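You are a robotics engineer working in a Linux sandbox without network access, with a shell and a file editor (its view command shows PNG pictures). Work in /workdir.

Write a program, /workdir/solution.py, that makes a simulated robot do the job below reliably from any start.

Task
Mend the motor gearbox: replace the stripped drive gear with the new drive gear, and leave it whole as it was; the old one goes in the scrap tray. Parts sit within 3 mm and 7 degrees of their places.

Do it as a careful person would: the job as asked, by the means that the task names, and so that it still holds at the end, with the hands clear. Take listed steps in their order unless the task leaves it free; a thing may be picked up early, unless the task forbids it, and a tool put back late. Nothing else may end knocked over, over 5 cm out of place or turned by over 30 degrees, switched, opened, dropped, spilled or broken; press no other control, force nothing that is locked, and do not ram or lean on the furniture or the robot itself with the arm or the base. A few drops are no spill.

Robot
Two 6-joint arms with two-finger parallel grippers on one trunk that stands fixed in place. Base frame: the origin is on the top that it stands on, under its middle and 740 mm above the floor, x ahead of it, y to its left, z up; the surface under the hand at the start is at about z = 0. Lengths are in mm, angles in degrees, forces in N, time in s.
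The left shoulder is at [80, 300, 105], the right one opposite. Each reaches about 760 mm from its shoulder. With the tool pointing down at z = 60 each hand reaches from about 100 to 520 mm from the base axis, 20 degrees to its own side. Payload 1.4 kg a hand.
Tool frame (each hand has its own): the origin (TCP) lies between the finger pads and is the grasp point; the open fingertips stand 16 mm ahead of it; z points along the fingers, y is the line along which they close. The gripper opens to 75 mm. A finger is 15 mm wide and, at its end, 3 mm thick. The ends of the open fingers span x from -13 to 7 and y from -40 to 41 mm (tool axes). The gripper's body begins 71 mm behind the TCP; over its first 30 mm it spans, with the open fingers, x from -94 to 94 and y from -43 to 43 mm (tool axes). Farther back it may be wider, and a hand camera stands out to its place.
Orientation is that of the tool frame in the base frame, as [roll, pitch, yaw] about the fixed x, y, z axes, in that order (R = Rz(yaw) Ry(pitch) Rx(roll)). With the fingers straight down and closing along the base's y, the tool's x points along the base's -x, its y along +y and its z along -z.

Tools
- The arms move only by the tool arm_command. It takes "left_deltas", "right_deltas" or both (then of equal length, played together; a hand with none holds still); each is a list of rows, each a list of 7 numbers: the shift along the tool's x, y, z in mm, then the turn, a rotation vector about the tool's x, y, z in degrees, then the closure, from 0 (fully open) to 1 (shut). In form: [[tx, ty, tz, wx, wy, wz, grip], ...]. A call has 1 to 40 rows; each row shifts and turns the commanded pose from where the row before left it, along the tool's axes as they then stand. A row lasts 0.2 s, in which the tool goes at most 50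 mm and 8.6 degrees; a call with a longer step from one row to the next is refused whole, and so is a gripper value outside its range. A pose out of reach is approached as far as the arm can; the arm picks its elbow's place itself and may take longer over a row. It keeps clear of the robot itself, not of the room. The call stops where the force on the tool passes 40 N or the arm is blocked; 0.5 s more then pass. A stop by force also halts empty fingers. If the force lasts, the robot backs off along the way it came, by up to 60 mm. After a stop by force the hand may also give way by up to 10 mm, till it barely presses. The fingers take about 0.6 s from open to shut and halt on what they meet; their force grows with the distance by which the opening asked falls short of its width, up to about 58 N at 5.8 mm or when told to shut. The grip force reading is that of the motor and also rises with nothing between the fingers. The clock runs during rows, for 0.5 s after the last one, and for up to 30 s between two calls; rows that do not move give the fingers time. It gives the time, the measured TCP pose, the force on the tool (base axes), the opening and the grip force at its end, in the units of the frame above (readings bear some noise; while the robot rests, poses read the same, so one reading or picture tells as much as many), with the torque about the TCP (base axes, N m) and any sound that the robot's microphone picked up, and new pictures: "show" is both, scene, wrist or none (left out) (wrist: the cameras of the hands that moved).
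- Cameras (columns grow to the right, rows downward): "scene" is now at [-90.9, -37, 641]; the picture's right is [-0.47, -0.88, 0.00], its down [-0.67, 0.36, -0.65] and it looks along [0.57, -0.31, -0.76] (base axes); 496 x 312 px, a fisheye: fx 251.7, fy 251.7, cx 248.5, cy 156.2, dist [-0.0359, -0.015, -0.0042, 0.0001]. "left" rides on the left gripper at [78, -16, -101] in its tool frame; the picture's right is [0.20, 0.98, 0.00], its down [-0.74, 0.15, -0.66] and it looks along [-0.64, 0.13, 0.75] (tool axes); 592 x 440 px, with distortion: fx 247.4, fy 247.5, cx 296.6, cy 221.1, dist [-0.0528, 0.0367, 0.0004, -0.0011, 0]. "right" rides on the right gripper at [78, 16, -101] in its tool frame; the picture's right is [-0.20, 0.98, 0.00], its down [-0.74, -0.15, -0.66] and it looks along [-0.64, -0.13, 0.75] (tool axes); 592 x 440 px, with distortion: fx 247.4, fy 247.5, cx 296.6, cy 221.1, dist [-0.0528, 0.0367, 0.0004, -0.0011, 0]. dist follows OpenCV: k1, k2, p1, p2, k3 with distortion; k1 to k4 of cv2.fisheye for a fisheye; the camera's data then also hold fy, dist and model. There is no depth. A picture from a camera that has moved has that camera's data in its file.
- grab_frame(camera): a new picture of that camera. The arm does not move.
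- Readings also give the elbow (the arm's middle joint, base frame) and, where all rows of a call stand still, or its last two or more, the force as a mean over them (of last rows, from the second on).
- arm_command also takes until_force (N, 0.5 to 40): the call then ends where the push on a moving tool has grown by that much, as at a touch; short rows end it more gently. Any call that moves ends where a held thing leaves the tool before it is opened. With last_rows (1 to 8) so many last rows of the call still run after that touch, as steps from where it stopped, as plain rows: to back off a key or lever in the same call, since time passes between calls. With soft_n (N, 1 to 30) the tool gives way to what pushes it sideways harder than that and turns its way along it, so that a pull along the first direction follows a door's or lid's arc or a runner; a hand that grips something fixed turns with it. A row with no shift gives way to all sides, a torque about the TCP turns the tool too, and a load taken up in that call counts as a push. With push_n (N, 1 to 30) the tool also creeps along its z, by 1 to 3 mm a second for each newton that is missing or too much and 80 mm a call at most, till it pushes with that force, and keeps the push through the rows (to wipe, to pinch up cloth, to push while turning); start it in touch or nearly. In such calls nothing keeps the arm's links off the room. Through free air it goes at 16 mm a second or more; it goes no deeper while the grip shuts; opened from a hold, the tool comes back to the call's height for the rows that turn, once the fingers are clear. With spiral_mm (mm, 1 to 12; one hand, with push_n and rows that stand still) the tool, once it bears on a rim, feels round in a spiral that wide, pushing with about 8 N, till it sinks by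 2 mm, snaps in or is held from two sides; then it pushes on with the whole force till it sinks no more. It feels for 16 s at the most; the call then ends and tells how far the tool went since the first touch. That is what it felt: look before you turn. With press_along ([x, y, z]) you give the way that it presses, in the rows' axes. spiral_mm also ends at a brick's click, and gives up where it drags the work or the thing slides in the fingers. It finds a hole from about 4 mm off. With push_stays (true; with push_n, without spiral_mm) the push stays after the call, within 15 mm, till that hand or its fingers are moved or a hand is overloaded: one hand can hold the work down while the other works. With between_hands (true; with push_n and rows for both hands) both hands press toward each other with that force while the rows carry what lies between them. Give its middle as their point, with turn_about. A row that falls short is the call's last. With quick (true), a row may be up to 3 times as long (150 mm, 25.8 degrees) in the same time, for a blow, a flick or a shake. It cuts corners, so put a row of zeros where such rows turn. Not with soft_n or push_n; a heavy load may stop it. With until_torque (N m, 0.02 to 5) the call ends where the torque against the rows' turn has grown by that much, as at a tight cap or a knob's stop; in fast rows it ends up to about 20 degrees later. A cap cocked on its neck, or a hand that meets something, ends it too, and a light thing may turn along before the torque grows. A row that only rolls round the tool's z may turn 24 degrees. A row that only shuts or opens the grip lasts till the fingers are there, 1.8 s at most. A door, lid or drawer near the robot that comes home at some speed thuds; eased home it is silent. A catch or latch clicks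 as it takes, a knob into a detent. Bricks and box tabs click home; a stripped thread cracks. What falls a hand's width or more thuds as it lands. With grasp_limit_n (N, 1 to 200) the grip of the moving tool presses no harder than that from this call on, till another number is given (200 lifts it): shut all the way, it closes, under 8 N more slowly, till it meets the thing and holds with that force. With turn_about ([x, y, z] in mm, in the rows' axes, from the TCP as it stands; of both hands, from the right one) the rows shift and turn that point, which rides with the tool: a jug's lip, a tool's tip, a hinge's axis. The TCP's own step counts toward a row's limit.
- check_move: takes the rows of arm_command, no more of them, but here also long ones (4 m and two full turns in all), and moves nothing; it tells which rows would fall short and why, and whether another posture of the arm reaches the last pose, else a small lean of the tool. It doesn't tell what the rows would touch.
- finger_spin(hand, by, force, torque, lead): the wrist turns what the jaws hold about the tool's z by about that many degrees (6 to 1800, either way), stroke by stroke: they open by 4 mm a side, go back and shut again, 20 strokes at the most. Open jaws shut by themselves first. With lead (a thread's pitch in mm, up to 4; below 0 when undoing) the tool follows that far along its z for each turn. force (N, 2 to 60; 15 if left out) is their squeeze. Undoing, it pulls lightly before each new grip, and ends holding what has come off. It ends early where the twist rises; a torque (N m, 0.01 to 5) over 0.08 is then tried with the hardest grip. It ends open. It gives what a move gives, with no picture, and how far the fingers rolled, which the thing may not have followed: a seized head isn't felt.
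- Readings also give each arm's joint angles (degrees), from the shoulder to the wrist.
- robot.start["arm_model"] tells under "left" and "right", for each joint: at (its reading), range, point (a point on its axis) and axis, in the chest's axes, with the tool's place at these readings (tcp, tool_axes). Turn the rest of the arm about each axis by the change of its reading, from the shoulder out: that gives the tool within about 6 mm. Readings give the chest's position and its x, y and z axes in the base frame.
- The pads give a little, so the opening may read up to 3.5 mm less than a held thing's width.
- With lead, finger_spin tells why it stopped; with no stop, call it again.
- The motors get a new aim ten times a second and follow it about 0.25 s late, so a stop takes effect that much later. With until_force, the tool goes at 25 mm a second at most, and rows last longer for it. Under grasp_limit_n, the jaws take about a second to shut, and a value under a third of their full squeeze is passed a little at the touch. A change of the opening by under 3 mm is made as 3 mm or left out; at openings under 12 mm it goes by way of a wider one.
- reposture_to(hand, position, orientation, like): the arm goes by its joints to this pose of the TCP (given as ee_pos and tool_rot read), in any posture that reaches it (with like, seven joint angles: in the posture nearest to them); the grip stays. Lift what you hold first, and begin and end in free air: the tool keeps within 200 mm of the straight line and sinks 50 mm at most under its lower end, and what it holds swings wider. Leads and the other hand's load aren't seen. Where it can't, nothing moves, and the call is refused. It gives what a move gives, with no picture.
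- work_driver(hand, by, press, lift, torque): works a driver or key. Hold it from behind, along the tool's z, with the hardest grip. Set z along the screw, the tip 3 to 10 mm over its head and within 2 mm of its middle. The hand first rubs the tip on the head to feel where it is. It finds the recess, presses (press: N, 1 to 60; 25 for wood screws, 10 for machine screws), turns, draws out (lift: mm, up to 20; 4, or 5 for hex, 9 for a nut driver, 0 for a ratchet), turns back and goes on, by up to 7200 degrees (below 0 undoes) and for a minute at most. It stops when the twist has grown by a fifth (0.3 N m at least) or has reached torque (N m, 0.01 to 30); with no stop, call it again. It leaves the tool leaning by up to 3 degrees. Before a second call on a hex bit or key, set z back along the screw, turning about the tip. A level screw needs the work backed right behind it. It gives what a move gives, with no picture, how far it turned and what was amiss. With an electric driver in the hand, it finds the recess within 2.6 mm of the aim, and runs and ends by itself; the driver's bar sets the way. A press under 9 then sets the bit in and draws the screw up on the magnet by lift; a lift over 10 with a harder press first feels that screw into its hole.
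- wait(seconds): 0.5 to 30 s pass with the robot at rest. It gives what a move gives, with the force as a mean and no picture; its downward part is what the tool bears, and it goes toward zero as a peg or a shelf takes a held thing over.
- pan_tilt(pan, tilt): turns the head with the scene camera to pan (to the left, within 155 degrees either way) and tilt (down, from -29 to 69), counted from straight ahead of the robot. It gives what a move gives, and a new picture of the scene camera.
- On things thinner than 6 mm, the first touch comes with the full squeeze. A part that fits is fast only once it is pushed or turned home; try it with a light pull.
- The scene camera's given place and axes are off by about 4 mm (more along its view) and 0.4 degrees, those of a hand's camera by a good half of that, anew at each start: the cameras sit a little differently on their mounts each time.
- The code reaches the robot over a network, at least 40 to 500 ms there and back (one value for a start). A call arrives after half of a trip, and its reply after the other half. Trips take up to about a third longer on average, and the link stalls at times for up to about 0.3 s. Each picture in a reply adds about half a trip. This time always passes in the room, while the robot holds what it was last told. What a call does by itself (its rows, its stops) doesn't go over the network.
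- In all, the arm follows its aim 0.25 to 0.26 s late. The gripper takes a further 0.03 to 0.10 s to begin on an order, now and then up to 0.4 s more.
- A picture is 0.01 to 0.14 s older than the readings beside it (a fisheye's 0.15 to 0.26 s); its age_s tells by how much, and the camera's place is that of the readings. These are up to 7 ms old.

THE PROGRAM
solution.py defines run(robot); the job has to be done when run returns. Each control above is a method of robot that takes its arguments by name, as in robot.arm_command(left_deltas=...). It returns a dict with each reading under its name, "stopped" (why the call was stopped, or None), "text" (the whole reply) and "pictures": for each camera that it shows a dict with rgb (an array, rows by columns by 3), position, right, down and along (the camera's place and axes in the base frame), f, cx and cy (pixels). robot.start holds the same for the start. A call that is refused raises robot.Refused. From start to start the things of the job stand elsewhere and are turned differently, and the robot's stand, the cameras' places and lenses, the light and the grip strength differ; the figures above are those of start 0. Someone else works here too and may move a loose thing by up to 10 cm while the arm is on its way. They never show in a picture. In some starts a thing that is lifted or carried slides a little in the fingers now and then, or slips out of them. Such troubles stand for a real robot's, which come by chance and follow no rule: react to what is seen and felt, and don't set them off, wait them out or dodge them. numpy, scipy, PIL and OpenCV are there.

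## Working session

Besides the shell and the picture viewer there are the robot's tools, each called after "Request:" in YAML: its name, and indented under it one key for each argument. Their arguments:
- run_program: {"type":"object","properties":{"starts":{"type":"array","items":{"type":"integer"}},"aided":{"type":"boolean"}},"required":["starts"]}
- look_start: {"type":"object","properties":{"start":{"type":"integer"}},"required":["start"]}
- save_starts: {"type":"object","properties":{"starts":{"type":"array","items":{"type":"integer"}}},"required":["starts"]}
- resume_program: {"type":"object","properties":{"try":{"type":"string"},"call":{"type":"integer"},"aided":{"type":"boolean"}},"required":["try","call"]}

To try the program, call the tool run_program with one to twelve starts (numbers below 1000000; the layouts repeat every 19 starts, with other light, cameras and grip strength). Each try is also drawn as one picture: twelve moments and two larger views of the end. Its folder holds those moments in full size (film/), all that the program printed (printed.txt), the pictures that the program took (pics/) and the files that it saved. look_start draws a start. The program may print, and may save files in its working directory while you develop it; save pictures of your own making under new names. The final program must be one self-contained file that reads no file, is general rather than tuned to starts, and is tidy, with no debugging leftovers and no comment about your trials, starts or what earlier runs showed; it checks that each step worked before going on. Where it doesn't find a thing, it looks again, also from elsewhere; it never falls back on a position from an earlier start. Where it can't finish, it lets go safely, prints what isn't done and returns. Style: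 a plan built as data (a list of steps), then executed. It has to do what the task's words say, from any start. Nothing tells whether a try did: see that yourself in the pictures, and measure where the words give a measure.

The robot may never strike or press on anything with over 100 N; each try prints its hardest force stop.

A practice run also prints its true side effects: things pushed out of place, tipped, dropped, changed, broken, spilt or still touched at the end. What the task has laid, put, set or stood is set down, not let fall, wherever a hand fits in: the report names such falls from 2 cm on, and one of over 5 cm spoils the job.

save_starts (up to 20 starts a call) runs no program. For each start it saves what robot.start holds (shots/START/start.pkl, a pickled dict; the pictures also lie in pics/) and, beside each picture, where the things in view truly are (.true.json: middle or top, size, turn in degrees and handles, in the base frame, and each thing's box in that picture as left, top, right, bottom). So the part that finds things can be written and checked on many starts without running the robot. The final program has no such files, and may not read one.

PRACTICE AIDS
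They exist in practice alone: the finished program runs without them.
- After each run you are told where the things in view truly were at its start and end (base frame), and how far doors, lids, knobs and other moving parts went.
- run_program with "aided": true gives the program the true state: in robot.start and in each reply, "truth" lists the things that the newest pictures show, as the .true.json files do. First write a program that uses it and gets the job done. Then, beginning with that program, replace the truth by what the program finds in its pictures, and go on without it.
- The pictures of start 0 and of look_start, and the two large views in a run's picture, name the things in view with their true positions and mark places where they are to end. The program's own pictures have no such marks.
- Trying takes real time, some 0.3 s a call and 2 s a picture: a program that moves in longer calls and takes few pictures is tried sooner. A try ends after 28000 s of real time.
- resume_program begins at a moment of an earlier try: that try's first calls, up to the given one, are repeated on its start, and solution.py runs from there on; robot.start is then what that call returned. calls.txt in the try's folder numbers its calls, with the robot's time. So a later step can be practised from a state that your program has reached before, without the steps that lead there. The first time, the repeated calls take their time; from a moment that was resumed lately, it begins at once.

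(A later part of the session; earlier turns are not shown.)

```bash
cd /workdir; cat src/f_arm.py src/g_bench.py
```

```text
# ----------------------------------------------------------------------------- arms

class Mishap(Exception):
    """Something did not go as planned; another try may succeed."""


class Stuck(Exception):
    """The job cannot go on."""


FINGER = np.array([(-50.9, 2.2, -35), (-17.8, 0, 2.2), (-5.3, 0, 16), (5.1, 0, 16),  # its outline, y from the pad
                   (5.7, 2.6, 16.2), (5.9, 7.4, -11.4), (6.1, 20.5, -43)])
FINGERTIP = -5.3, 5.7  # its ends along the tool's x
FINGER_HULLS = (np.array([(-17.8, 0, 2.2), (-5.3, 0, 16), (5.7, 0, 16), (5.7, 2.6, 16.2), (-5.3, 2.6, 16),
                          (5.9, 7.4, -11.4), (5.9, 0, -11.4), (-30, 0, -11.4), (-30, 3, -11.4)]),
                np.array([(5.9, 7.4, -11.4), (5.9, 0, -11.4), (-30, 0, -11.4), (-30, 3, -11.4),
                          (6.3, 26, -56), (6.3, 0, -56), (-66, 0, -56), (-66, 6, -56)]))
PALM = np.array([(x, y, z) for x in (-70, 14) for y in (-70, 70) for z in (-140, -50)], float)
FINGER_BALLS = np.array([(4, 1.5, 14.5, 4.5), (-4, 1.5, 14.5, 4.5), (2, 3, 2, 7), (-14, 2, 2, 6),
                         (1, 5, -14, 10), (-13, 4, -14, 9), (-28, 3, -14, 8), (-4, 10, -35, 16), (-25, 8, -35, 14),
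                         (-45, 4, -35, 12), (-4, 13, -60, 20), (-28, 12, -60, 19), (-52, 11, -57, 19),
                         (-74, 10, -62, 18), (-92, 10, -66, 16)])
BODY_BALLS = np.array([*((x, y, -82, 24) for x in (-80, -54, -28, -2) for y in (-28, 0, 28)),
                       (-44, 0, -125, 45), (-50, 0, -175, 55), (25, 0, -110, 20), (50, 0, -106, 22)])
WRIST = (-45, 0, -165)  # in the tool's frame
FULL_WIDTH = 75.0
JOINTS = [0, 1, 3, 4, 5, 6]
OFFSET_DOUBT = (0.6, 0.7, 0.7, 2.5, 2.2, 2.2)  # degrees between the motors' readings and the links
SLACK_DOUBT = np.array((0.18, 0.12, 0.15, 0.2, 0.2, 0.2))  # and the part of that which comes and goes
SLACK_TRAVEL = np.array((0.6, 15, 15, 15, 1, 1))  # degrees of a joint's motion in which its slack changes
FRICTION = (0.16, 0.41, 0.5, 0.38, 0.25, 0.25)  # degrees by which a joint trails its command
RESERVE = (0, 0, 0, 1.2, 0, 0)  # degrees of a joint's range that are kept for the lead of its command under a load
SMALL_TIPS = np.arange(0, 8, 0.5)  # degrees by which a pose may be missed at the end of a joint's range
STIFFNESS = np.array((80, 80, 80, 10, 10, 10))  # N m a radian


class Arm:
    """One arm: where its tool truly is, and how to get it to a true pose in spite of its soft joints."""

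    def __init__(self, robot, side, belief):
        self.robot, self.side, self.belief = robot, side, belief
        model, chest = robot.start["arm_model"][side], np.array(robot.start["chest position"])
        self.rest, self.limits = np.array(model["at"])[JOINTS], np.array(model["range"])[JOINTS]
        self.points, self.axes = np.array(model["point"])[JOINTS] + chest, unit(np.array(model["axis"])[JOINTS])
        self.tip = frame(model["tcp"] + chest, Rotation.from_matrix(np.array(model["tool_axes"]).T).as_matrix())
        self.outward = 1 if side == "left" else -1
        self.mount = frame((78, -16 * self.outward, -99.5), turn((0, 0, 90 - 11.72 * self.outward)) @ turn((-41.05, 0, 0)))
        self.offsets, self.shift = belief.add(OFFSET_DOUBT), belief.add((3, 3, 3))
        self.tilt, self.reach, self.slack = belief.add((0.6, 0.6)), belief.add((1, 1, 1)), belief.add(SLACK_DOUBT)
        self.servo = Belief()
        self.friction, self.droop, self.load = (self.servo.add(doubt) for doubt in ([0.1] * 6, [0.15] * 6, [0.0]))
        self.servo.mean[self.friction] = FRICTION
        self.joints, self.opening = None, FULL_WIDTH
        self.held, self.held_width, self.spread = None, 0.0, FULL_WIDTH  # and the opening that lets it go
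        self.offers, self.snapped = False, False
        self.note(robot.start)
        self.aim = self.reading
        self.lever = self.chain(self.joints)[1][:3]

    def chain(self, joints):
        """The tool's pose at these joint angles, and its motion for a degree of each."""
        pose, points, axes = np.eye(4), np.empty((6, 3)), np.empty((6, 3))
        for i, (point, axis) in enumerate(zip(self.points, self.axes)):
            points[i], axes[i] = pose[:3, :3] @ point + pose[:3, 3], pose[:3, :3] @ axis
            rotation = turn(axis * (joints[i] - self.rest[i]))
            pose = pose @ frame(point - rotation @ point, rotation)
        pose = pose @ self.tip
        return pose, np.vstack([np.radians(cross(axes, pose[:3, 3] - points)).T, axes.T])

    def solve(self, pose, joints):
        """The joint angles of a pose, from near `joints`; None where there are none."""
        scale = np.array((1, 1, 1, 3, 3, 3))
        for _ in range(25):
            reached, motion = self.chain(joints)
            miss, motion = scale * gap_between(reached, pose), scale[:, None] * motion
            if np.linalg.norm(miss) < 0.01:
                return joints
            step = np.linalg.solve(motion.T @ motion + 0.003 * np.eye(6), motion.T @ miss)
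            joints = joints + step * min(1, 25 / np.abs(step).max())
        return None

    def errors(self, state):
        """What takes the readings to the truth: joint offsets, a frame before the arm and one after it."""
        tilt = nudge(np.r_[0, 0, 0, state[self.tilt], 0])
        foot = frame(self.tip[:3, 3] + state[self.shift] - self.lever @ state[self.offsets])
        return state[self.offsets] + state[self.slack], foot @ tilt @ frame(-self.tip[:3, 3]), frame(state[self.reach])

    def pose(self, state=None, joints=None):
        offsets, before, after = self.errors(self.belief.mean if state is None else state)
        return before @ self.chain((self.joints if joints is None else joints) + offsets)[0] @ after

    def blocks(self):
        return np.r_[self.offsets, self.shift, self.tilt, self.reach, self.slack]

    def joints_for(self, pose, near=None, margin=1.0, tips=(0,)):
        """The readings at which the tool truly has this pose, tipped outward by the first of `tips` that will do."""
        course = self.polar(pose[:3, 3])[0]
        if near is None:
            swing = self.polar(carry(pose, WRIST))[0]
            wrist = turn((0, 0, -swing)) @ pose[:3, :3] @ tool_axes(0, 90).T
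            pitch, yaw, roll = Rotation.from_matrix(wrist).as_euler("YXZ", degrees=True)
            near = np.array((0, 15, 100, 65 + pitch, 90, 0)) + self.outward * np.array((-swing, 0, 0, 0, yaw, roll))
        offsets, before, after = self.errors(self.belief.mean)
        for tip in tips:
            tipped = frame(pose[:3, 3], turn(-tip * bearing(course + 90)) @ pose[:3, :3])
            joints = self.solve(inverse(before) @ tipped @ inverse(after), near + offsets)
            if joints is not None and (np.abs(joints - offsets - self.limits.mean(axis=1))
                                       < np.ptp(self.limits, axis=1) / 2 - RESERVE - margin).all():
                return joints - offsets
        return None

    def polar(self, point):
        """A point's heading from the arm's foot, and its distance."""
        away = point[:2] - self.points[0, :2]
        return heading(away), float(np.linalg.norm(away))

    def note(self, reply):
        side, before = self.side, self.joints
        self.reading = frame(reply[f"{side}_ee_pos"],
                             Rotation.from_euler("xyz", reply[f"{side}_tool_rot"], degrees=True).as_matrix())
        rough = np.array(reply[f"{side}_joint angles"])[JOINTS]
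        fine = self.solve(self.reading, rough)
        self.joints = rough if fine is None else fine
        self.width, self.force = reply[f"{side}_grip_width"], np.array(reply[f"{side}_contact_force"])
        self.picture = reply["pictures"].get(side)
        self.snapped |= "snap" in reply["text"]
        if before is not None:
            self.belief.fade(self.slack, 0.97 * np.exp(-np.abs(self.joints - before) / SLACK_TRAVEL), SLACK_DOUBT)

    def send(self, aims, look):
        """Plays commanded poses, one to a row."""
        closure = float(np.clip(1 - self.opening / FULL_WIDTH, 0, 1))
        for first in range(0, len(aims), 40):
            poses = [self.aim, *aims[first:first + 40]]
            steps = (inverse(before) @ after for before, after in zip(poses, poses[1:]))
            rows = [[*step[:3, 3].tolist(), *turn_of(step[:3, :3]).tolist(), closure] for step in steps]
            try:
                reply = self.robot.arm_command(**{f"{self.side}_deltas": rows},
                                               show="wrist" if look and first + 40 >= len(aims) else "none")
            except self.robot.Refused as refusal:
                raise Mishap(f"a move of the {self.side} hand was refused: {refusal}") from refusal
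            self.note(reply)
            stopped, short = reply["stopped"], "out of reach" in reply["text"]
            self.aim = self.reading if stopped else self.slack_aim() if short else poses[-1]
            if self.slipped():
                raise Mishap(f"the {self.held.name} slipped from the fingers")
            if stopped or short:
                raise Mishap(f"the {self.side} hand halted: {stopped or 'out of reach'}")

    def slipped(self):
        return self.held is not None and abs(self.width - self.held_width) > 3.5

    def bear(self, weight):
        """From now on the hand bears about this weight."""
        self.servo.fade(self.load, 0.0, 0.2 * weight)
        self.servo.mean[self.load] = weight

    def lead(self, joints, lean):
        """How far each joint's command must lead it, for a unit of each of the servo's figures."""
        give = self.chain(joints)[1][2] * np.degrees(np.degrees(1e-3)) / STIFFNESS
        return np.c_[np.diag(lean), np.eye(6), give]

    def command(self, joints, lean, press=0.0):
        lead = self.lead(joints, lean)
        return np.clip(joints + lead @ self.servo.mean - lead[:, -1] * press, *self.limits.T)

    def slack_aim(self):
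        """The commanded pose under which the arm stays where it is."""
        return self.chain(self.command(self.joints, np.zeros(6)))[0]

    def through(self, poses):
        """The joint angles from here through these true poses."""
        path = [self.joints]
        for pose in poses:
            path.append(self.joints_for(pose, path[-1], tips=SMALL_TIPS))
            if path[-1] is None:
                raise Mishap(f"the {self.side} hand cannot reach {pose[:3, 3].round()}")

    def play(self, rows, press=None, look=True):
        """Goes through joint angles, one to a row, pressing down by `press` newtons in each."""
        aims, lean, start = [], np.zeros(6), self.joints
        for before, joints, push in zip([start, *rows], rows, np.broadcast_to(0 if press is None else press, len(rows))):
            lean = np.clip(lean + (joints - before) / 0.1, -1, 1)
            aims.append(self.chain(self.command(joints, lean, push))[0])
        self.send(aims, look)
        if press is None:
            self.servo.blur(self.droop, 0.06 + 0.015 * np.minimum(np.abs(rows[-1] - start), 10))
            self.servo.observe(self.lead(rows[-1], lean), self.command(rows[-1], lean) - self.joints,
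                               np.where(np.abs(lean) > 0.9, 0.13, 0.5))

    def follow(self, path, pace=35.0, press=None, look=True):
        """Follows a path of joint angles, easing in and out; it ends pressing down by `press` newtons."""
        poses = [self.chain(joints)[0] for joints in path]
        ends = np.cumsum([0, *(span(a, b) for a, b in zip(poses, poses[1:]))])
        marks = [0.0]
        while marks[-1] < ends[-1]:
            done, left = marks[-1], ends[-1] - marks[-1]
            marks.append(done + min(pace, 5 + 0.8 * done, 1.2 + 0.45 * left))
        if press:
            press, marks = np.r_[np.zeros(len(marks) - 1), press / 2, press], marks + 2 * marks[-1:]
        self.play(np.array([np.interp(marks[1:], ends, column) for column in path.T]).T, press, look)

    def go(self, goal, **options):
        """Takes the tool straight to a true pose."""
        start = self.pose()
        shares = np.linspace(0, 1, 2 + int(span(start, goal) / 8))[1:]
        self.follow(self.through([toward(start, goal, share) for share in shares]), **options)

    def balls(self, width):
        """Balls that hold the hand with some room to spare: their middles in the tool's frame, and their radii."""
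        fingers = [(FINGER_BALLS + (0, width / 2, 0, 0)) * (1, side, 1, 1) for side in (1, -1)]
        return np.vstack([*fingers, BODY_BALLS, (*carry(self.mount, (0, 0, -12)), 27)])

    def grip(self, width, look=True):
        """Lets the joints go slack where they are, then opens or shuts the fingers."""
        self.opening = width
        self.send([self.slack_aim()] * 4, look)

    def snap(self):
        """A picture from where the hand now rests."""
        if self.picture is None:
            self.picture = self.robot.grab_frame(camera=self.side)["pictures"][self.side]
        return self.picture

    def blinds(self, width, back):
        """The fingers and the palm as convex bodies; `back` takes the tool's frame to a camera's."""
        hulls = [(hull + (0, width / 2, 0)) * (1, side, 1) for hull in FINGER_HULLS for side in (1, -1)]
        return [ConvexHull(carry(back, hull)).equations - (0, 0, 0, 1.2) for hull in [*hulls, PALM]]

    def view(self):
        return View(self.snap(), self.eye(), self.blinds(self.width, inverse(self.mount)))

    def eye(self, state=None):
        return self.pose(state) @ self.mount

    def find_mount(self, rng):
        """Finds how the camera sits on the hand from the outline of the open fingers."""
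        view, points, runs, lines = View(self.snap(), self.eye()), [], [], []
        for side in (1, -1):
            corners = (FINGER + (0, self.width / 2, 0)) * (1, side, 1)
            for start, end in zip(corners, corners[1:]):
                count = 2 + int(np.linalg.norm(end - start) / 3)
                points += [start + (end - start) * (i + 0.5) / count for i in range(count)]
                runs += [(start - end) * side / count] * count
                lines += [len(lines)] * count
        steps, lines = np.tile((0.5, 0, 0), (len(lines), 1)), np.array(lines)

        def see(poses):
            return Edges(view, carry(poses[0], points), runs @ poses[0][:3, :3].T, steps, 0 * lines, lines)

        def place(values):
            return [inverse(self.mount @ nudge(values))]

        mean, cov = np.zeros(6), np.diag((2.5, 2.5, 2.5, 0.25, 0.25, 0.25)) ** 2
        fit = max((refine(view, see, place, mean, cov, search(view, see, place, mean, cov, rng)) for _ in range(2)),
                  key=lambda fit: fit.found[0])
        if fit.found[0] > 0.65:
            self.mount = self.mount @ nudge(fit.values)
        return fit.found[0] > 0.65


class Head:
    """The scene camera."""
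    held = None

    def __init__(self, robot, belief):
        self.robot, self.belief, self.picture = robot, belief, robot.start["pictures"]["scene"]
        self.block = belief.add((4, 4, 6, 0.4, 0.4, 0.4))

    def aim_at(self, point):
        away = np.asarray(point) - self.picture["position"]
        tilt = np.degrees(np.arctan2(-away[2], np.hypot(*away[:2])))
        self.picture = self.robot.pan_tilt(pan=heading(away), tilt=float(min(tilt, 68)))["pictures"]["scene"]
        self.picture = self.robot.grab_frame(camera="scene")["pictures"]["scene"]

    def blocks(self):
        return self.block

    def eye(self, state=None):
        axes = Rotation.from_matrix(np.array([self.picture[key] for key in ("right", "down", "along")]).T)
        state = self.belief.mean if state is None else state
        return frame(self.picture["position"], axes.as_matrix()) @ nudge(state[self.block])

    def view(self):
        return View(self.picture, self.eye())



# ----------------------------------------------------------------------------- the bench as it is seen

ENOUGH = 40  # pixels of edge from which a thing can be judged
SURE = 0.45  # the share of them that must be borne out for a new place to be believed
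FAINT = 0.3  # the share below which a thing is left out of a fit
GONE = 0.12  # and the share below which it has gone from its place
NUDGES = [(SURE, flat(6, 4), 0.1)]  # a share below which a wider doubt is tried, that doubt, and the gain that it must bring
SLIDES = [(0.7, (4, 0.5, 4, 5, 5, 1), 0.15), (FAINT, (10, 1, 10, 12, 12, 3), 0.25)]


class Lost(Mishap):
    """A thing is not where it was believed to be."""

    def __init__(self, thing):
        super().__init__(f"the {thing.name} is not where it was")
        self.thing = thing


class Bench:
    """The arms, the head and the things, kept up to date by every picture."""

    def __init__(self, robot):
        self.belief, self.rng = Belief(), np.random.default_rng(0)
        self.arms = [Arm(robot, side, self.belief) for side in ("left", "right")]
        self.head = Head(robot, self.belief)
        self.things = things = {name: Thing(name, self.belief) for name in SHAPES}
        self.seen = {}
        things["rest"].put(things["board"], frame((7.7, 62.3, 0)), flat(2))
        things["leaflet"].put(things["easel"], frame(UP * 2, turn((62, 0, 0))), flat(0.1))
        for name in STANCES:
            self.mount(things[name], things["spares" if name == "new gear" else "case"])

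    def mount(self, part, parent):
        """Takes a part to be in its socket."""
        doubt = {"armature": (0.3, 0.3, 0.1, 0.5, 0.5, 0.02), "cover": flat(0.4, 0.7), "coil": flat(1.2)}
        part.put(parent, frame(SOCKETS[part.name, parent.name].place), doubt.get(part.name, flat(0.4)))

    def known(self):
        return [thing for thing in self.things.values() if thing.known()]

    def other(self, arm):
        return self.arms[arm is self.arms[0]]

    def nearest(self, point):
        return sorted(self.arms, key=lambda arm: arm.polar(point)[1])

    def sockets(self, part):
        """The things that have a socket for a part, each with the part's pose in it."""
        parents = (thing for thing in self.known() if socket_of(part, thing))
        return {parent: parent.pose() @ frame(socket_of(part, parent).place) for parent in parents}

    def obstacles(self):
        """The things at rest with their poses; a missing part counts as being in each of its sockets."""
        for thing in self.things.values():
            if thing.seat is None:
                yield from ((thing, pose) for pose in self.sockets(thing).values())
            elif thing.known() and not isinstance(thing.parent, Arm):
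                yield thing, thing.pose()

    def floors(self, points):
        """For each point, the thing over whose floor it is (None for the table), and that floor's height."""
        under, heights = np.full(len(points), None), np.zeros(len(points))
        for name, (height, *half) in FLOORS.items():
            thing = self.things[name]
            if thing.known():
                on = (np.abs(carry(inverse(thing.pose()), points)[:, :2]) < half).all(axis=1)
                under[on], heights[on] = thing, height
        return under, heights

    def adopt(self, thing, pose):
        """Takes a missing thing to be at the pose that a search has found."""
        if thing.name not in STANCES:
            return thing.put(None, upright(*pose[:2, 3], heading(pose[:3, 0])), flat(8, 6))
        fitter = self.nearest(self.things["case"].pose()[:3, 3])[0]
        outward = bearing(fitter.polar(pose[:3, 3])[0])
        if thing.name not in ONE_WAY_UP and pose[:3, 2] @ (UP - 0.4 * outward) < 0:
            pose = thing.turned(pose, (180, 0, 0))
        is_round = not STANCES[thing.name][0].period
        for parent, place in self.sockets(thing).items():
            gap = gap_between(place, pose)
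            if np.linalg.norm(gap[:3]) < 3.5 and (lean_of(pose) if is_round else np.linalg.norm(gap[3:])) < 7:
                return self.mount(thing, parent)
        if is_round:
            pose = thing.turned(pose, UP * heading(-pose[2, :2]))
        stance, foot = footing(thing.name, pose)
        height, doubt = self.floors(foot[None, :3, 3])[1][0], (3, 3, 2, 4, 4, 4 * bool(stance.period) + 0.02)
        if lean_of(foot) < 7 and foot[2, 3] < height + 3:
            foot, doubt = upright(*foot[:2, 3], heading(foot[:3, 0]), height), flat(3, 4 * bool(stance.period))
        thing.put(None, foot @ stance.pose(), doubt, inverse(stance.pose()))
        return self.shove_easel(thing)

    def shove_easel(self, part):
        """The light easel slides back from a part that rolls against it, and from the fingers that take that part."""
        easel, leaflet = self.things["easel"], self.things["leaflet"]
        if easel.known():
            local = carry(inverse(leaflet.pose()) @ part.pose(), part.outline)
            depth = 14 - local[np.abs(local[:, 0]) < easel.radius, 2].min(initial=np.inf)
            if 0 < depth < 50:
                easel.put(None, easel.pose() @ frame((0, 1.1 * depth, 0)), easel.doubt)

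    def in_view(self, view):
        back = inverse(view.eye)
        outlines = {thing: carry(back @ thing.pose(), thing.outline) for thing in self.known()}
        return [thing for thing, points in outlines.items()
                if (view.inside(view.project(points), -30) & (points[:, 2] > 20)).any()]

    def fit(self, camera, view, things):
        """Fits the camera's and the things' places to a picture, within their doubts."""
        chosen = np.unique(np.concatenate([camera.blocks(), *(thing.blocks() for thing in things)]))
        shapes = [thing.shape for thing in things]

        def place(values):
            state = self.belief.mean.copy()
            state[chosen] = values
            back = inverse(camera.eye(state))
            return [back @ thing.pose(state) for thing in things]

        def see(poses):
            return sight(view, shapes, poses)

        mean, cov = self.belief.part(chosen)
        return chosen, refine(view, see, place, mean, cov, search(view, see, place, mean, cov, self.rng))

    def correct(self, camera, view, things, slides):
        """Corrects the belief by a picture, allowing for things that were nudged and, if it `slides`, for the held one."""
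        chosen, fit = self.fit(camera, view, things)
        freed = set()
        for i in np.argsort(-fit.shown):
            thing = things[i]
            for below, doubt, gain in NUDGES if thing.loose() else SLIDES * (slides and isinstance(thing.parent, Arm)):
                if fit.shown[i] > ENOUGH and fit.found[i] < below:
                    cov = self.belief.cov.copy()
                    self.belief.blur(thing.block, doubt)
                    other = self.fit(camera, view, things)[1]
                    if other.found[i] > max(fit.found[i] + gain, SURE) and other.score() > fit.score():
                        fit = other
                        freed.add(thing)
                    else:
                        self.belief.cov = cov
        self.seen = {thing: found for thing, shown, found in zip(things, fit.shown, fit.found) if shown > ENOUGH}
        present = [thing for thing in things if self.seen.get(thing, 1) > FAINT]
        if present and len(present) < len(things):
            chosen, fit = self.fit(camera, view, present)
        if present and fit.found @ fit.shown > SURE * fit.shown.sum():
            self.belief.learn(chosen, fit.values, fit.cov)
            for part in freed & {arm.held for arm in self.arms}:
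                part.put(part.parent, part.seat_on(part.parent), part.doubt, part.pivot)

    def look(self, camera, slides=True):
        """Learns from a camera's newest picture, and gives it with the things that are known to be in it."""
        view, self.seen = camera.view(), {}
        if camera.held:
            camera.held.put(camera, camera.held.seat, camera.held.doubt, camera.held.pivot)
        for arm in self.arms:
            if arm.offers and arm is not camera:
                view.blinds += arm.blinds(arm.width, inverse(view.eye) @ arm.pose())
        things = [thing for thing in self.in_view(view) if thing.lineage()[0].name != "easel"]
        if things:
            self.correct(camera, view, things, slides)
        view.eye = camera.eye()
        view.scene = [(thing.shape, inverse(view.eye) @ thing.pose()) for thing in self.in_view(view)]
        return view
```

```bash
cd /workdir; cat src/h_search.py; cat src/k_run.py
```

```text
# ----------------------------------------------------------------------------- the search for a missing thing

TILE = 80  # pixels within which a thing's look is taken to stay the same
CLOSE = 330  # mm within which a picture tells how a part lies
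PROMISING, LIKELY, CERTAIN = 1.0, 3.0, 6.0  # scores of a lead
YAWS = {"tray": range(0, 90, 10), "easel": range(-129, -50, 3)}  # the tray is square, and the easel faces the robot
LOOKALIKES = {"cover": 180 * np.eye(3), "ratchet": [(180, 0, 0)],  # turns after which a thing looks much the same
              "case": [(0, 0, yaw) for yaw in range(0, 360, 15)], "board": [(0, 0, 180)],
              "spares": [(0, 0, yaw) for yaw in (90, 180, 270)]}


@dataclass
class Lead:
    """A pose that a missing thing may have, with what the pictures say of it."""
    pose: np.ndarray
    centre: np.ndarray
    score: float
    witnesses: int  # pictures from close by that bear it out


class Search:
    """Goes through the pictures taken since a thing went missing, and keeps the best leads."""

    def __init__(self, bench, thing):
        self.bench, self.thing, self.is_part = bench, thing, thing.name in STANCES
        self.views, self.leads, self.inspected = [], [], []
        riders = [other for other in bench.things.values() if thing in other.lineage()[:-1]]
        self.shapes = [other.shape for other in [thing, *riders]]
        self.seats = [np.eye(4), *(other.seat_on(thing) for other in riders)]
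        self.doubt = (6, 6, 6, 15, 15, 15 if thing.name == "cover" else 0.02) if self.is_part else (8, 8, 4, 0.4, 0.4, 6)
        self.hints = [] if thing.last_seen is None else [thing.last_seen] + [
            pose for pose in bench.sockets(thing).values() if np.linalg.norm((pose - thing.last_seen)[:2, 3]) < 60]

    def attitudes(self):
        """The poses, a few degrees apart, in which the thing's middle may be over a point of a level face."""
        if not self.is_part:
            return [upright(0, 0, yaw) for yaw in YAWS.get(self.thing.name, range(0, 360, 10))]
        poses, step = [], 15 if self.thing.height > 100 else 30
        for stance in STANCES[self.thing.name]:
            poses += [upright(0, 0, yaw) @ stance.pose() for yaw in range(0, stance.period or 1, step)]
            if not stance.period and self.thing.height < 20:
                poses += [frame(UP * 0.7 * self.thing.radius, turn(42 * bearing(yaw))) @ stance.pose()
                          for yaw in range(0, 360, 60)]
        return [shifted(pose, self.thing.centre(pose) * (-1, -1, 0)) for pose in poses]

    def grounds(self):
        """Points all over each face that the thing may rest on, with the thing to which that face belongs."""
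        (x0, x1), (y0, y1) = REGIONS.get(self.thing.name, TABLE)
        points = np.stack(np.meshgrid(np.arange(x0, x1, 2.0), np.arange(y0, y1, 2.0), [0.0]), axis=-1).reshape(-1, 3)
        under, heights = self.bench.floors(points)
        for floor in dict.fromkeys(under) if self.is_part else [None]:
            on = under == floor
            yield floor, points[on] + UP * heights[on, None]
            if floor is self.bench.things["case"]:
                yield floor, points[on] + UP * 64

    def guesses(self, view):
        """The poses at which a picture looks most like the thing."""
        back, attitudes, guesses = inverse(view.eye), self.attitudes(), []
        size = self.thing.radius
        for floor, points in self.grounds():
            local = carry(back, points + UP * min(size, self.thing.height / 2))
            pixels, distance = view.project(local), np.linalg.norm(local, axis=1)
            gaps = np.clip(size * view.focal[0] / distance / 6, 2, 5).round()
            kept = np.flatnonzero((local[:, 2] > 0.3 * distance) & (distance < 1.9 * view.eye[2, 3]) & view.inside(pixels))
            kept = kept[np.unique(pixels[kept] // (0.8 * gaps[kept, None]) @ (1, 1000), return_index=True)[1]]
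            kept = kept[~view.hides(local[kept])]
            tiles = pixels[kept] // TILE @ (1, 1000)
            under = [(floor.shape, back @ floor.pose())] if floor else []
            for tile in set(tiles):
                spots, gap = points[kept[tiles == tile]], np.median(gaps[kept[tiles == tile]]).round()
                here = (self.best_spot(view, under, attitude, spots, gap) for attitude in attitudes)
                guesses += sorted(here, key=lambda guess: -guess[0])[:2 if self.is_part else 6]
        return [pose for _, pose in sorted(guesses, key=lambda guess: -guess[0])[:10]]

    def best_spot(self, view, under, attitude, spots, gap):
        """Of some spots near one another, the one at which the picture is most like the thing in this attitude."""
        back, centre = inverse(view.eye), spots.mean(axis=0)
        edges = self.see(view, under, back @ shifted(attitude, centre))
        weight = edges.length * np.clip(np.linalg.norm(edges.step, axis=1), 0, 0.5)
        if weight.sum() < 4:
            return -1.0, attitude
        chosen = self.bench.rng.choice(len(weight), 80, p=weight / weight.sum())
        moves = edges.slopes[chosen] @ (back[:3, :3] @ (spots - centre).T)
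        scores = edges.likeness(view, moves.transpose(2, 0, 1), gap, chosen).mean(axis=1)
        return scores.max() * min(weight.sum(), 60) ** 0.25, shifted(attitude, spots[scores.argmax()])

    def see(self, view, scene, pose):
        bodies = [(shape, pose @ seat) for shape, seat in zip(self.shapes, self.seats)] + scene
        edges = sight(view, *zip(*bodies), len(self.shapes))
        edges.body[:] = 0
        return edges

    def judge(self, pose):
        """Fits the thing, from near a pose, to the nearest pictures that have it in view."""
        middle, results = self.thing.middle, []
        places = {view: carry(inverse(view.eye), self.thing.centre(pose)) for view in self.views}
        views = sorted((view for view, place in places.items() if place[2] > 30 and view.inside(view.project(place), 0)
                        and not view.hides(place[None])[0]), key=lambda view: np.linalg.norm(places[view]))
        mean, cov = np.zeros(6), np.diag(np.square(self.doubt))

        def moved(values):
            return pose @ middle @ nudge(values) @ inverse(middle)

        for view in views[:4]:
            def place(values):
                return [inverse(view.eye) @ moved(values)]

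            def see(poses):
                return self.see(view, view.scene, poses[0])

            fit = refine(view, see, place, mean, cov, search(view, see, place, mean, cov, self.bench.rng))
            results.append((*fit.weakest, np.linalg.norm(places[view])))
            mean, cov = fit.values, 2 * fit.cov + np.diag(np.minimum(self.doubt, 1.5) ** 2)
        shown, found, distance = np.reshape(results, (-1, 3)).T
        return Lead(moved(mean), self.thing.centre(moved(mean)), np.sqrt(shown) @ (found - (0.35 if self.is_part else 0.25)),
                    np.count_nonzero((shown > 25) & (found > 0.4) & (distance < CLOSE)))

    def plausible(self, pose):
        """Does the thing at this pose rest on something, and not sink into it?"""
        if not self.is_part or any(np.linalg.norm(self.thing.centre(pose) - self.thing.centre(place)) < 4
                                   for place in self.bench.sockets(self.thing).values()):
            return True
        points = carry(pose, self.thing.outline)
        gaps = [points[:, 2].min()]
        for other in self.bench.known():
            local = carry(inverse(other.pose()), points)
            gaps += [solid.distance(local).min() for solid in other.shape]
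        return -5 < gaps[0] and -4.5 < min(gaps) < 7

    def add(self, view):
        """Weighs the old leads, the hints and new guesses against one more picture."""
        self.views.append(view)
        leads = [self.judge(pose) for pose in [*self.hints, *(lead.pose for lead in self.leads), *self.guesses(view)]]
        if leads:
            best = max(leads, key=lambda lead: lead.score).pose
            leads += [self.judge(self.thing.turned(best, by)) for by in LOOKALIKES.get(self.thing.name, ())]
        self.leads = []
        for lead in sorted(leads, key=lambda lead: -lead.score):
            if len(self.leads) < 4 and self.plausible(lead.pose) and not self.near(lead.centre, 15):
                self.leads.append(lead)

    def near(self, point, within):
        return [lead for lead in self.leads if np.linalg.norm(lead.centre - point) < within]

    def best(self, score):
        return self.leads[0] if self.leads and self.leads[0].score > score else None

    def settled(self):
        lead = self.best(CERTAIN if self.is_part else LIKELY)
        return lead is not None and (not self.is_part or lead.witnesses >= 2)

    def hunch(self):
        """The place of the best lead for a part that has not yet been looked at from close by, or None."""
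        for lead in self.leads if self.is_part and len(self.inspected) < 8 else ():
            if lead.score > PROMISING and all(np.linalg.norm(lead.centre - old) > 30 for old in self.inspected):
                self.inspected.append(lead.centre)
                return lead.centre
        return None


# ----------------------------------------------------------------------------- the job

PLAN = [
    ("begin",),
    ("find", "tray"), ("find", "spares"), ("find", "board"), ("find", "case"), ("notice", "easel"),
    ("survey", "tray"), ("survey", "board"), ("survey", "case"),
    ("move", "coil", "board"),
    ("move", "armature", "rest"),
    ("move", "cover", "board"),
    ("move", "bearing", "board"),
    ("move", "ratchet", "board"),
    ("move", "spacer", "board"),
    ("move", "old gear", "tray"),
    ("move", "new gear", "case"),
    ("move", "spacer", "case"),
    ("move", "ratchet", "case"),
    ("move", "bearing", "case"),
    ("move", "cover", "case"),
    ("move", "armature", "case"),
    ("move", "coil", "case"),
    ("confirm", "old gear", "tray"),
    ("clear",),
]


def run(robot):
    worker = Worker(robot)
    for number, (skill, *names) in enumerate(PLAN):
        try:
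            worker.perform(skill, names)
        except Stuck as reason:
            worker.give_up()
            print(f"Stopped, as {reason}. Not done:", "; ".join(" ".join(step) for step in PLAN[number:]))
            return
    print("Done.")
```

```bash
cd /workdir; cat src/i_plan.py
```

```text
# ----------------------------------------------------------------------------- grasps, places and routes

ROOM = 24  # mm kept between a travelling hand and anything else
MARGINS = (10, 5, 0)  # mm to spare where a hand works: the most that can be had is taken
JAW_GAPS = 18, 10  # mm by which the open fingers are wider than a part, and that in a cramped place
BACK_OFF = 55  # mm from which one hand comes straight in to take a part from the other
COURSES = np.outer((0, 15, 30, 50, 70, 90, 100, 108), (1, -1)).ravel()[1:]  # of the fingers, from the arm's own heading
ATTITUDES = [*((0, pitch) for pitch in (44, 52, 70, 88)), *product((95, -95), (100, 112, 124))]  # course and pitch
LOOKOUTS = ((85, 130), (72, 120), (78, 170), (58, 110), (70, 200), (58, 235))  # pitch and height of a hand that looks


@dataclass(frozen=True)
class Grasp:
    """In a part's frame: the tool, and a frame between the pads with x along the fingers' course and y across it."""
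    tool: np.ndarray
    pivot: np.ndarray
    width: float
    spread: float

    def backed(self, by):
        return self.tool @ frame((0, 0, -by))


def grasp_of(stance, grip, course, pitch, gap=JAW_GAPS[0]):
    course += grip.course
    axes, back = tool_axes(course, pitch), inverse(stance.pose()) @ frame((grip.along, 0, 0))
    place = -axes @ (1, 0, 14)
    place[2] = grip.toe - min(axes[2] @ (x, 0, 16) for x in FINGERTIP)
    return Grasp(back @ frame(place, axes), back @ upright(0, 0, course, grip.toe + 4), grip.width,
                 min(grip.width + gap, FULL_WIDTH))


def hold_of(arm):
    """The grasp by which a hand holds its part."""
    return Grasp(inverse(arm.held.seat_on(arm)), arm.held.pivot, arm.held_width, arm.spread)


def toe_of(tool):
    """The height of the fingertips."""
    return min(carry(tool, (x, 0, 16))[2] for x in FINGERTIP)


def parking(arm):
    """Where a hand waits: up, drawn in and off the middle of the table."""
    course = 45 if arm.side == "left" else -13
    return frame(np.r_[arm.points[0, :2], 245] + 220 * bearing(course), tool_axes(course, 58))


def placed(balls, poses):
    """All the balls at all the poses."""
    return np.vstack([np.c_[carry(pose, balls[:, :3]), balls[:, 3]] for pose in poses])


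def body_of(part):
    """Points all over a part, as balls in its frame."""
    points = np.vstack([part.outline * (share, share, 1) for share in (1, 0.5)])
    return np.c_[points, np.zeros(len(points))]


def gap_of(balls, others):
    return (cdist(balls[:, :3], others[:, :3]) - balls[:, 3:] - others[:, 3]).min()


def axes_of(first, second):
    """Axes with x along `first`, and y toward `second`."""
    third = unit(cross(first, second))
    return np.c_[unit(first), cross(third, unit(first)), third]


class Planner:
    """Chooses among the ways of doing a thing one that is within reach and clear of all that is known."""

    def __init__(self, bench):
        self.bench = bench

    def load(self, arm):
        """Balls, in the tool's frame, that hold the hand and what it carries."""
        balls = [arm.balls(width) for width in (arm.width, arm.opening or arm.width)]
        return np.vstack(balls + [placed(body_of(arm.held), [arm.held.seat_on(arm)])] if arm.held else balls)

    def room(self, arm, balls, without=None, floor=None):
        """The least gap between an arm's balls and all but the thing `without`; or all that is higher than `floor`."""
        middles, other = balls[:, :3], self.bench.other(arm)
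        gaps = [solid.distance(middles) - 10 for solid in OFF_LIMITS]
        if floor is None:
            blind = not all(self.bench.things[name].known() for name in FIXTURES)
            gaps.append(middles[:, 2] - 180 * blind)
        if other.offers:
            theirs = placed(self.load(other), [other.pose()])
            gaps.append((cdist(middles, theirs[:, :3]) - theirs[:, 3]).min(axis=1))
        else:
            waits = parking(other)
            gaps.append(PARKED_ARM.distance(carry(inverse(upright(*waits[:2, 3], course_of(waits))), middles)))
        for thing, pose in self.bench.obstacles():
            if thing is not without:
                local = carry(inverse(pose), middles)
                gaps += [solid.distance(local) for solid in thing.shape
                         if floor is None or abs(pose[2, 2]) < 0.98 or carry(pose, UP * solid.z1)[2] > floor + 1]
        return (np.min(gaps, axis=0) - balls[:, 3]).min()

    def rise(self, part, pose, grasp):
        """How far the hand goes straight down to, and up from, a part at this pose."""
        rises = [30, carry(pose, part.outline)[:, 2].max() + 15 - toe_of(pose @ grasp.tool)]
        for parent, place in self.bench.sockets(part).items():
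            if np.linalg.norm((place - pose)[:2, 3]) < 15:
                rises.append(socket_of(part, parent).stops[0] + 10 - pose[2, 3])
        return max(rises)

    def suits(self, arm, part, pose, grasp, margin):
        """Can the open hand go straight down to the part at this pose, and up again?"""
        if not 160 + 4 * margin < arm.polar(pose[:3, 3])[1] < 720:
            return False
        poses = [above(pose @ grasp.tool, height) for height in np.linspace(0, self.rise(part, pose, grasp), 5)]
        balls, floor = placed(arm.balls(grasp.spread), poses), carry(pose, part.outline)[:, 2].min()
        return ((balls[:, 2] - balls[:, 3]).min() > floor - 4.5 and self.room(arm, balls, part, floor) > margin - 3
                and arm.joints_for(poses[0], margin=2 + 0.4 * margin) is not None
                and arm.joints_for(poses[-1], margin=1 + 0.4 * margin, tips=(0, 4 - 0.4 * margin)) is not None)

    def holds(self, part, pose, margin, every):
        """The arms and grasps that can take a part at this pose; of grasps that differ only in spin, one or `every`."""
        stance, foot = footing(part.name, pose)
        grips = stance.grips if margin == 0 or stance is not STANCES[part.name][0] else stance.grips[:1]
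        for grip, pitch, arm in product(grips, stance.pitches, self.bench.nearest(pose[:3, 3])):
            courses = [] if stance.period else arm.polar(pose[:3, 3])[0] - heading(foot[:3, 0]) + COURSES
            grasps = (grasp_of(stance, grip, course, pitch, JAW_GAPS[margin == 0]) for course in [*courses, 0, 180])
            fitting = (grasp for grasp in grasps if self.suits(arm, part, pose, grasp, margin))
            yield from ((arm, grasp) for grasp in islice(fitting, None if every or stance.period else 1))

    def spots(self, arm, part, parent):
        """Free places for a part on a thing's floor or on the table, in that thing's frame, the handiest first."""
        height, *half = FLOORS[parent.name] if parent else (0, 150, 500)
        counts = (np.array(half) - part.radius - 8) // 14
        spots = np.stack(np.meshgrid(*(14 * np.arange(-count, count + 1) for count in counts), [height]), axis=-1)
        spots = spots.reshape(-1, 3) + (0 if parent else (300, 0, 0))
        places, free = carry(pose_of(parent), spots), []
        reaches = {other: np.linalg.norm(places[:, :2] - other.points[0, :2], axis=1) for other in self.bench.arms}
        if parent is None:
            costs = sum(np.abs(reach - 330) for reach in reaches.values())
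        elif parent.name == "board":
            to_case = np.linalg.norm(places - self.bench.things["case"].pose()[:3, 3], axis=1)
            costs = np.abs(reaches[arm] - 290) + to_case * (0.5 if part.height < 20 else -0.3)
        else:
            costs = np.linalg.norm(spots[:, :2], axis=1)
        for i in np.argsort(costs):
            column = np.array([(*places[i] + UP * z, part.radius) for z in (5, part.height)])
            if all(np.linalg.norm(spots[i] - spot) > 22 for spot in free) and self.room(arm, column, part, height) > 14:
                free.append(spots[i])
            if len(free) == (36 if parent else 12):
                break
        return free

    def route(self, arm, goal):
        """Joint angles along the lowest clear way to a pose."""
        end, balls, routes = arm.joints_for(goal, tips=SMALL_TIPS), self.load(arm), []
        if end is None:
            raise Mishap(f"the {arm.side} hand cannot reach {goal[:3, 3].round()}")
        at_ends = self.room(arm, placed(balls, [arm.pose(), goal]))
        for height in range(int(min(arm.pose()[2, 3], goal[2, 3])), 340, 15):
            knots = [arm.joints, self.raised(arm, arm.pose(), height), self.raised(arm, goal, height), end]
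            if any(knot is None for knot in knots):
                continue
            legs = [np.linspace(a, b, 2 + int(np.abs(b - a).max() / 1.5)) for a, b in zip(knots, knots[1:])]
            up, across, down = (self.room(arm, placed(balls, [arm.pose(joints=joints) for joints in leg])) for leg in legs)
            if min(up, down) > min(3, at_ends - 3) and across > min(3, at_ends - 1):
                routes.append((min(across, min(up, down) + max(0, ROOM + 3 - at_ends), ROOM), np.vstack(legs)))
                if routes[-1][0] == ROOM:
                    break
        if not routes:
            raise Mishap(f"the {arm.side} hand has no clear way to {goal[:3, 3].round()}")
        return max(routes, key=lambda route: route[0] // 3)[1]

    @staticmethod
    def raised(arm, pose, height):
        """Joint angles that have the tool over this pose at `height` or more, tipped if need be."""
        course, reach = arm.polar(pose[:3, 3])
        lift = max(0, height - pose[2, 3])
        outward = bearing(course) * np.clip(220 - reach, 0, lift)
        return arm.joints_for(shifted(pose, UP * lift + outward), tips=range(0, 46, 3))

    def vantage(self, arm, point, aside):
        """A clear pose from which the hand's camera has a point in plain view, or None."""
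        course, balls = arm.polar(point)[0] + aside, self.load(arm)
        for (pitch, height), ahead in product(LOOKOUTS, (24, 16, 29, 8)):
            pose = frame(UP * height, tool_axes(course, pitch))
            eye = carry(pose, arm.mount[:3, 3])
            back = (eye[2] - point[2]) / np.tan(np.radians(pitch - ahead)) + eye @ bearing(course)
            pose = shifted(pose, point * (1, 1, 0) - bearing(course) * back)
            if (arm.polar(pose[:3, 3])[1] > 170 and arm.joints_for(pose, margin=3) is not None
                    and self.room(arm, placed(balls, [pose])) > ROOM):
                return pose
        return None


class Errand:
    """Chooses the next step that brings a part nearer to its target."""

    def __init__(self, planner, part, target):
        self.planner, self.bench, self.part, self.target = planner, planner.bench, part, target
        if part.name == "armature" and part.strayed:  # on its rest it can be gripped anew in the proper way
            self.target = planner.bench.things["rest"]
        self.stances, self.board = STANCES[part.name], planner.bench.things["board"]
        self.spots, self.finals = cache(planner.spots), cache(self.grasps_that_finish)

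    def steps(self):
        """Steps of the best kind that can be done, as (skill, arguments): each by another grasp."""
        part, held = self.part, isinstance(self.part.parent, Arm)
        holds = cache(lambda margin, every: [(part.parent, hold_of(part.parent))] if held
                      else list(self.planner.holds(part, part.pose(), margin, every)))
        for sequel in (self.as_it_was, self.direct, self.relay, self.tip_over, self.turn_over):
            any_found = False
            for margin in MARGINS:
                for arm, grasp in holds(margin, sequel == self.turn_over or sequel == self.as_it_was and self.keeps_spin()):
                    for step in islice(sequel(arm, grasp, margin), 1):
                        any_found = True
                        yield step if held else ("take", arm, part, grasp)
            if any_found:
                return

    def keeps_spin(self):
        return self.target.name == "case"

    def puts(self, arm, grasp, margin, parent, courses, stance=None):
        """The ways to put the part on `parent` by this grasp; with no `courses`, turned as it was."""
        part, base, socket, stance = self.part, pose_of(parent), socket_of(self.part, parent), stance or self.stances[0]
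        tool = stance.pose() @ grasp.tool
        if tool[2, 2] > -0.6 or part.name == "armature" and (stance is self.stances[0]) != bool(socket):
            return
        for spot in [socket.place] if socket else self.spots(arm, part, parent):
            away = arm.polar(carry(base, spot))[0] - heading(base[:3, 0]) - course_of(tool)
            for yaw in [0] if courses is None else away + courses:
                seat = upright(*spot[:2], yaw, spot[2]) @ stance.pose()
                if self.planner.suits(arm, part, base @ seat, grasp, margin) and (
                        socket or self.planner.room(arm, placed(body_of(part), [base @ seat]), part, spot[2]) > 10):
                    yield "put", arm, parent, seat

    def as_it_was(self, arm, grasp, margin):
        """Straight to the target: on the case turned as it was, elsewhere with the hand turned but little."""
        return self.puts(arm, grasp, margin, self.target, None if self.keeps_spin() else COURSES[:7]) if margin else ()

    def direct(self, arm, grasp, margin):
        """Straight to the target, with any spin that makes no difference."""
        return self.puts(arm, grasp, margin, self.target, None if self.keeps_spin() and self.stances[0].period else COURSES)

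    def grasps_that_finish(self, stance):
        """The arms and grasps by which the part can go straight to the target from this stance."""
        grasps = [grasp_of(stance, stance.grips[0], course, pitch)
                  for pitch in stance.pitches for course in ((0, 180) if stance.period else (0,))]
        return [(arm, grasp) for arm, grasp in product(self.bench.arms, grasps) if any(self.direct(arm, grasp, 3))]

    def leads_on(self, stance, pose):
        for arm, grasp in self.finals(stance):
            spins = [0] if stance.period else arm.polar(pose[:3, 3])[0] - heading(pose[:3, 0]) + COURSES[:5]
            if any(self.planner.suits(arm, self.part, pose @ upright(0, 0, spin), grasp, 5) for spin in spins):
                return True
        return False

    def relay(self, arm, grasp, margin):
        """To a place from which the other hand or another grasp can take it on."""
        for stance, parent in product(self.stances[:1 + (self.part.height > 50)], (None, self.board)):
            for step in self.puts(arm, grasp, margin, parent, COURSES, stance) if self.finals(stance) else ():
                if self.leads_on(stance, pose_of(parent) @ step[-1]):
                    yield step

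    def lay(self, arm, grasp, margin):
        """To a free spot of the table, as low as the hand can get it; what leans will then lie down."""
        seats = []
        for (course, pitch), spot in product(ATTITUDES, self.spots(arm, self.part, None)):
            pose = frame(rotation=tool_axes(arm.polar(spot)[0] + course, pitch)) @ inverse(grasp.tool)
            lowest = min(carry(pose, self.part.outline)[:, 2].min(), toe_of(pose @ grasp.tool) - 1.5)
            seats.append(shifted(pose, spot - (*self.part.centre(pose)[:2], lowest)))
        for seat in sorted(seats, key=lambda seat: round(self.part.centre(seat)[2])):
            if self.planner.suits(arm, self.part, seat, grasp, margin):
                yield "put", arm, None, seat

    def tip_over(self, arm, grasp, margin):
        """Down so that it tips upright, if this grasp cannot stand it so."""
        if self.part.name == "armature" or any(self.puts(arm, grasp, margin, None, COURSES[:5])):
            return ()
        return (step for step in self.lay(arm, grasp, margin) if lean_of(step[-1]) < (55 if self.part.height < 20 else 30))

    def asides(self, arm, grasp):
        """The ways to put the held part out of the way: in a socket off the case, standing free, or as it will lie."""
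        parents = [*(thing for thing in self.bench.sockets(self.part) if thing.name != "case"), self.board, None]
        for margin, parent in product(MARGINS, parents):
            yield from self.puts(arm, grasp, margin, parent, COURSES)
        yield from self.lay(arm, grasp, 0)

    def turn_over(self, arm, grasp, margin):
        """To the other hand, which takes it by a grasp that can stand it upright."""
        other, stance = self.bench.other(arm), self.stances[0]
        if self.part.name == "armature" or grasp.tool[2, 2] < -0.75:
            return
        mine = np.vstack([placed(arm.balls(grasp.width), [grasp.tool]),
                          placed(arm.balls(grasp.spread), [grasp.backed(by) for by in (0, 15, 30)])])
        seconds = []
        for grip, course, pitch in product(stance.grips, range(0, 360, stance.period or 30), {*stance.pitches, 52}):
            second = grasp_of(stance, grip, course, pitch)
            sight_line = np.linspace(carry(second.tool, other.mount[:3, 3]), second.pivot[:3, 3], 8)[:-2]
            theirs = np.vstack([placed(other.balls(second.width), [second.tool]), np.c_[sight_line, np.full(6, 4)],
                                placed(other.balls(second.spread), [second.backed(by) for by in (0, 15, 30)])])
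            seconds.append((min(gap_of(mine, theirs), 12) - 0.5 * stance.grips.index(grip), second))
        for gap, second in sorted(seconds, key=lambda pair: -pair[0])[:12]:
            if gap > margin / 2 - 1:
                yield from (("hand_over", arm, second, pose) for pose in self.meetings(arm, grasp, second, margin))

    def meetings(self, arm, grasp, second, margin):
        """Poses of the part in free air at which both hands can work on it."""
        other, ours, theirs = self.bench.other(arm), grasp.tool[:3, 2], second.tool[:3, 2]
        for dip, swing, x, z in product((45, 70, 20, 0), (0, 20, -20), (300, 240), (270, 220)):
            across, onward = turn(UP * swing) @ (0, -arm.outward, 0), tool_axes(swing, dip)[:, 2]
            rotation = axes_of(across, onward) @ axes_of(ours - theirs, ours + theirs).T
            pose = frame((x, 0, z) - rotation @ second.pivot[:3, 3], rotation)
            tools = [(hand, pose @ each.backed(by)) for hand, each in ((arm, grasp), (other, second)) for by in (0, BACK_OFF)]
            if ((pose @ second.tool @ other.mount)[2, 2] < 0.25
                    and all(hand.joints_for(tool, margin=5 + margin) is not None for hand, tool in tools)
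                    and all(self.planner.room(hand, placed(hand.balls(FULL_WIDTH), [tool]), self.part) > ROOM
                            for hand, tool in tools)):
                yield pose
```

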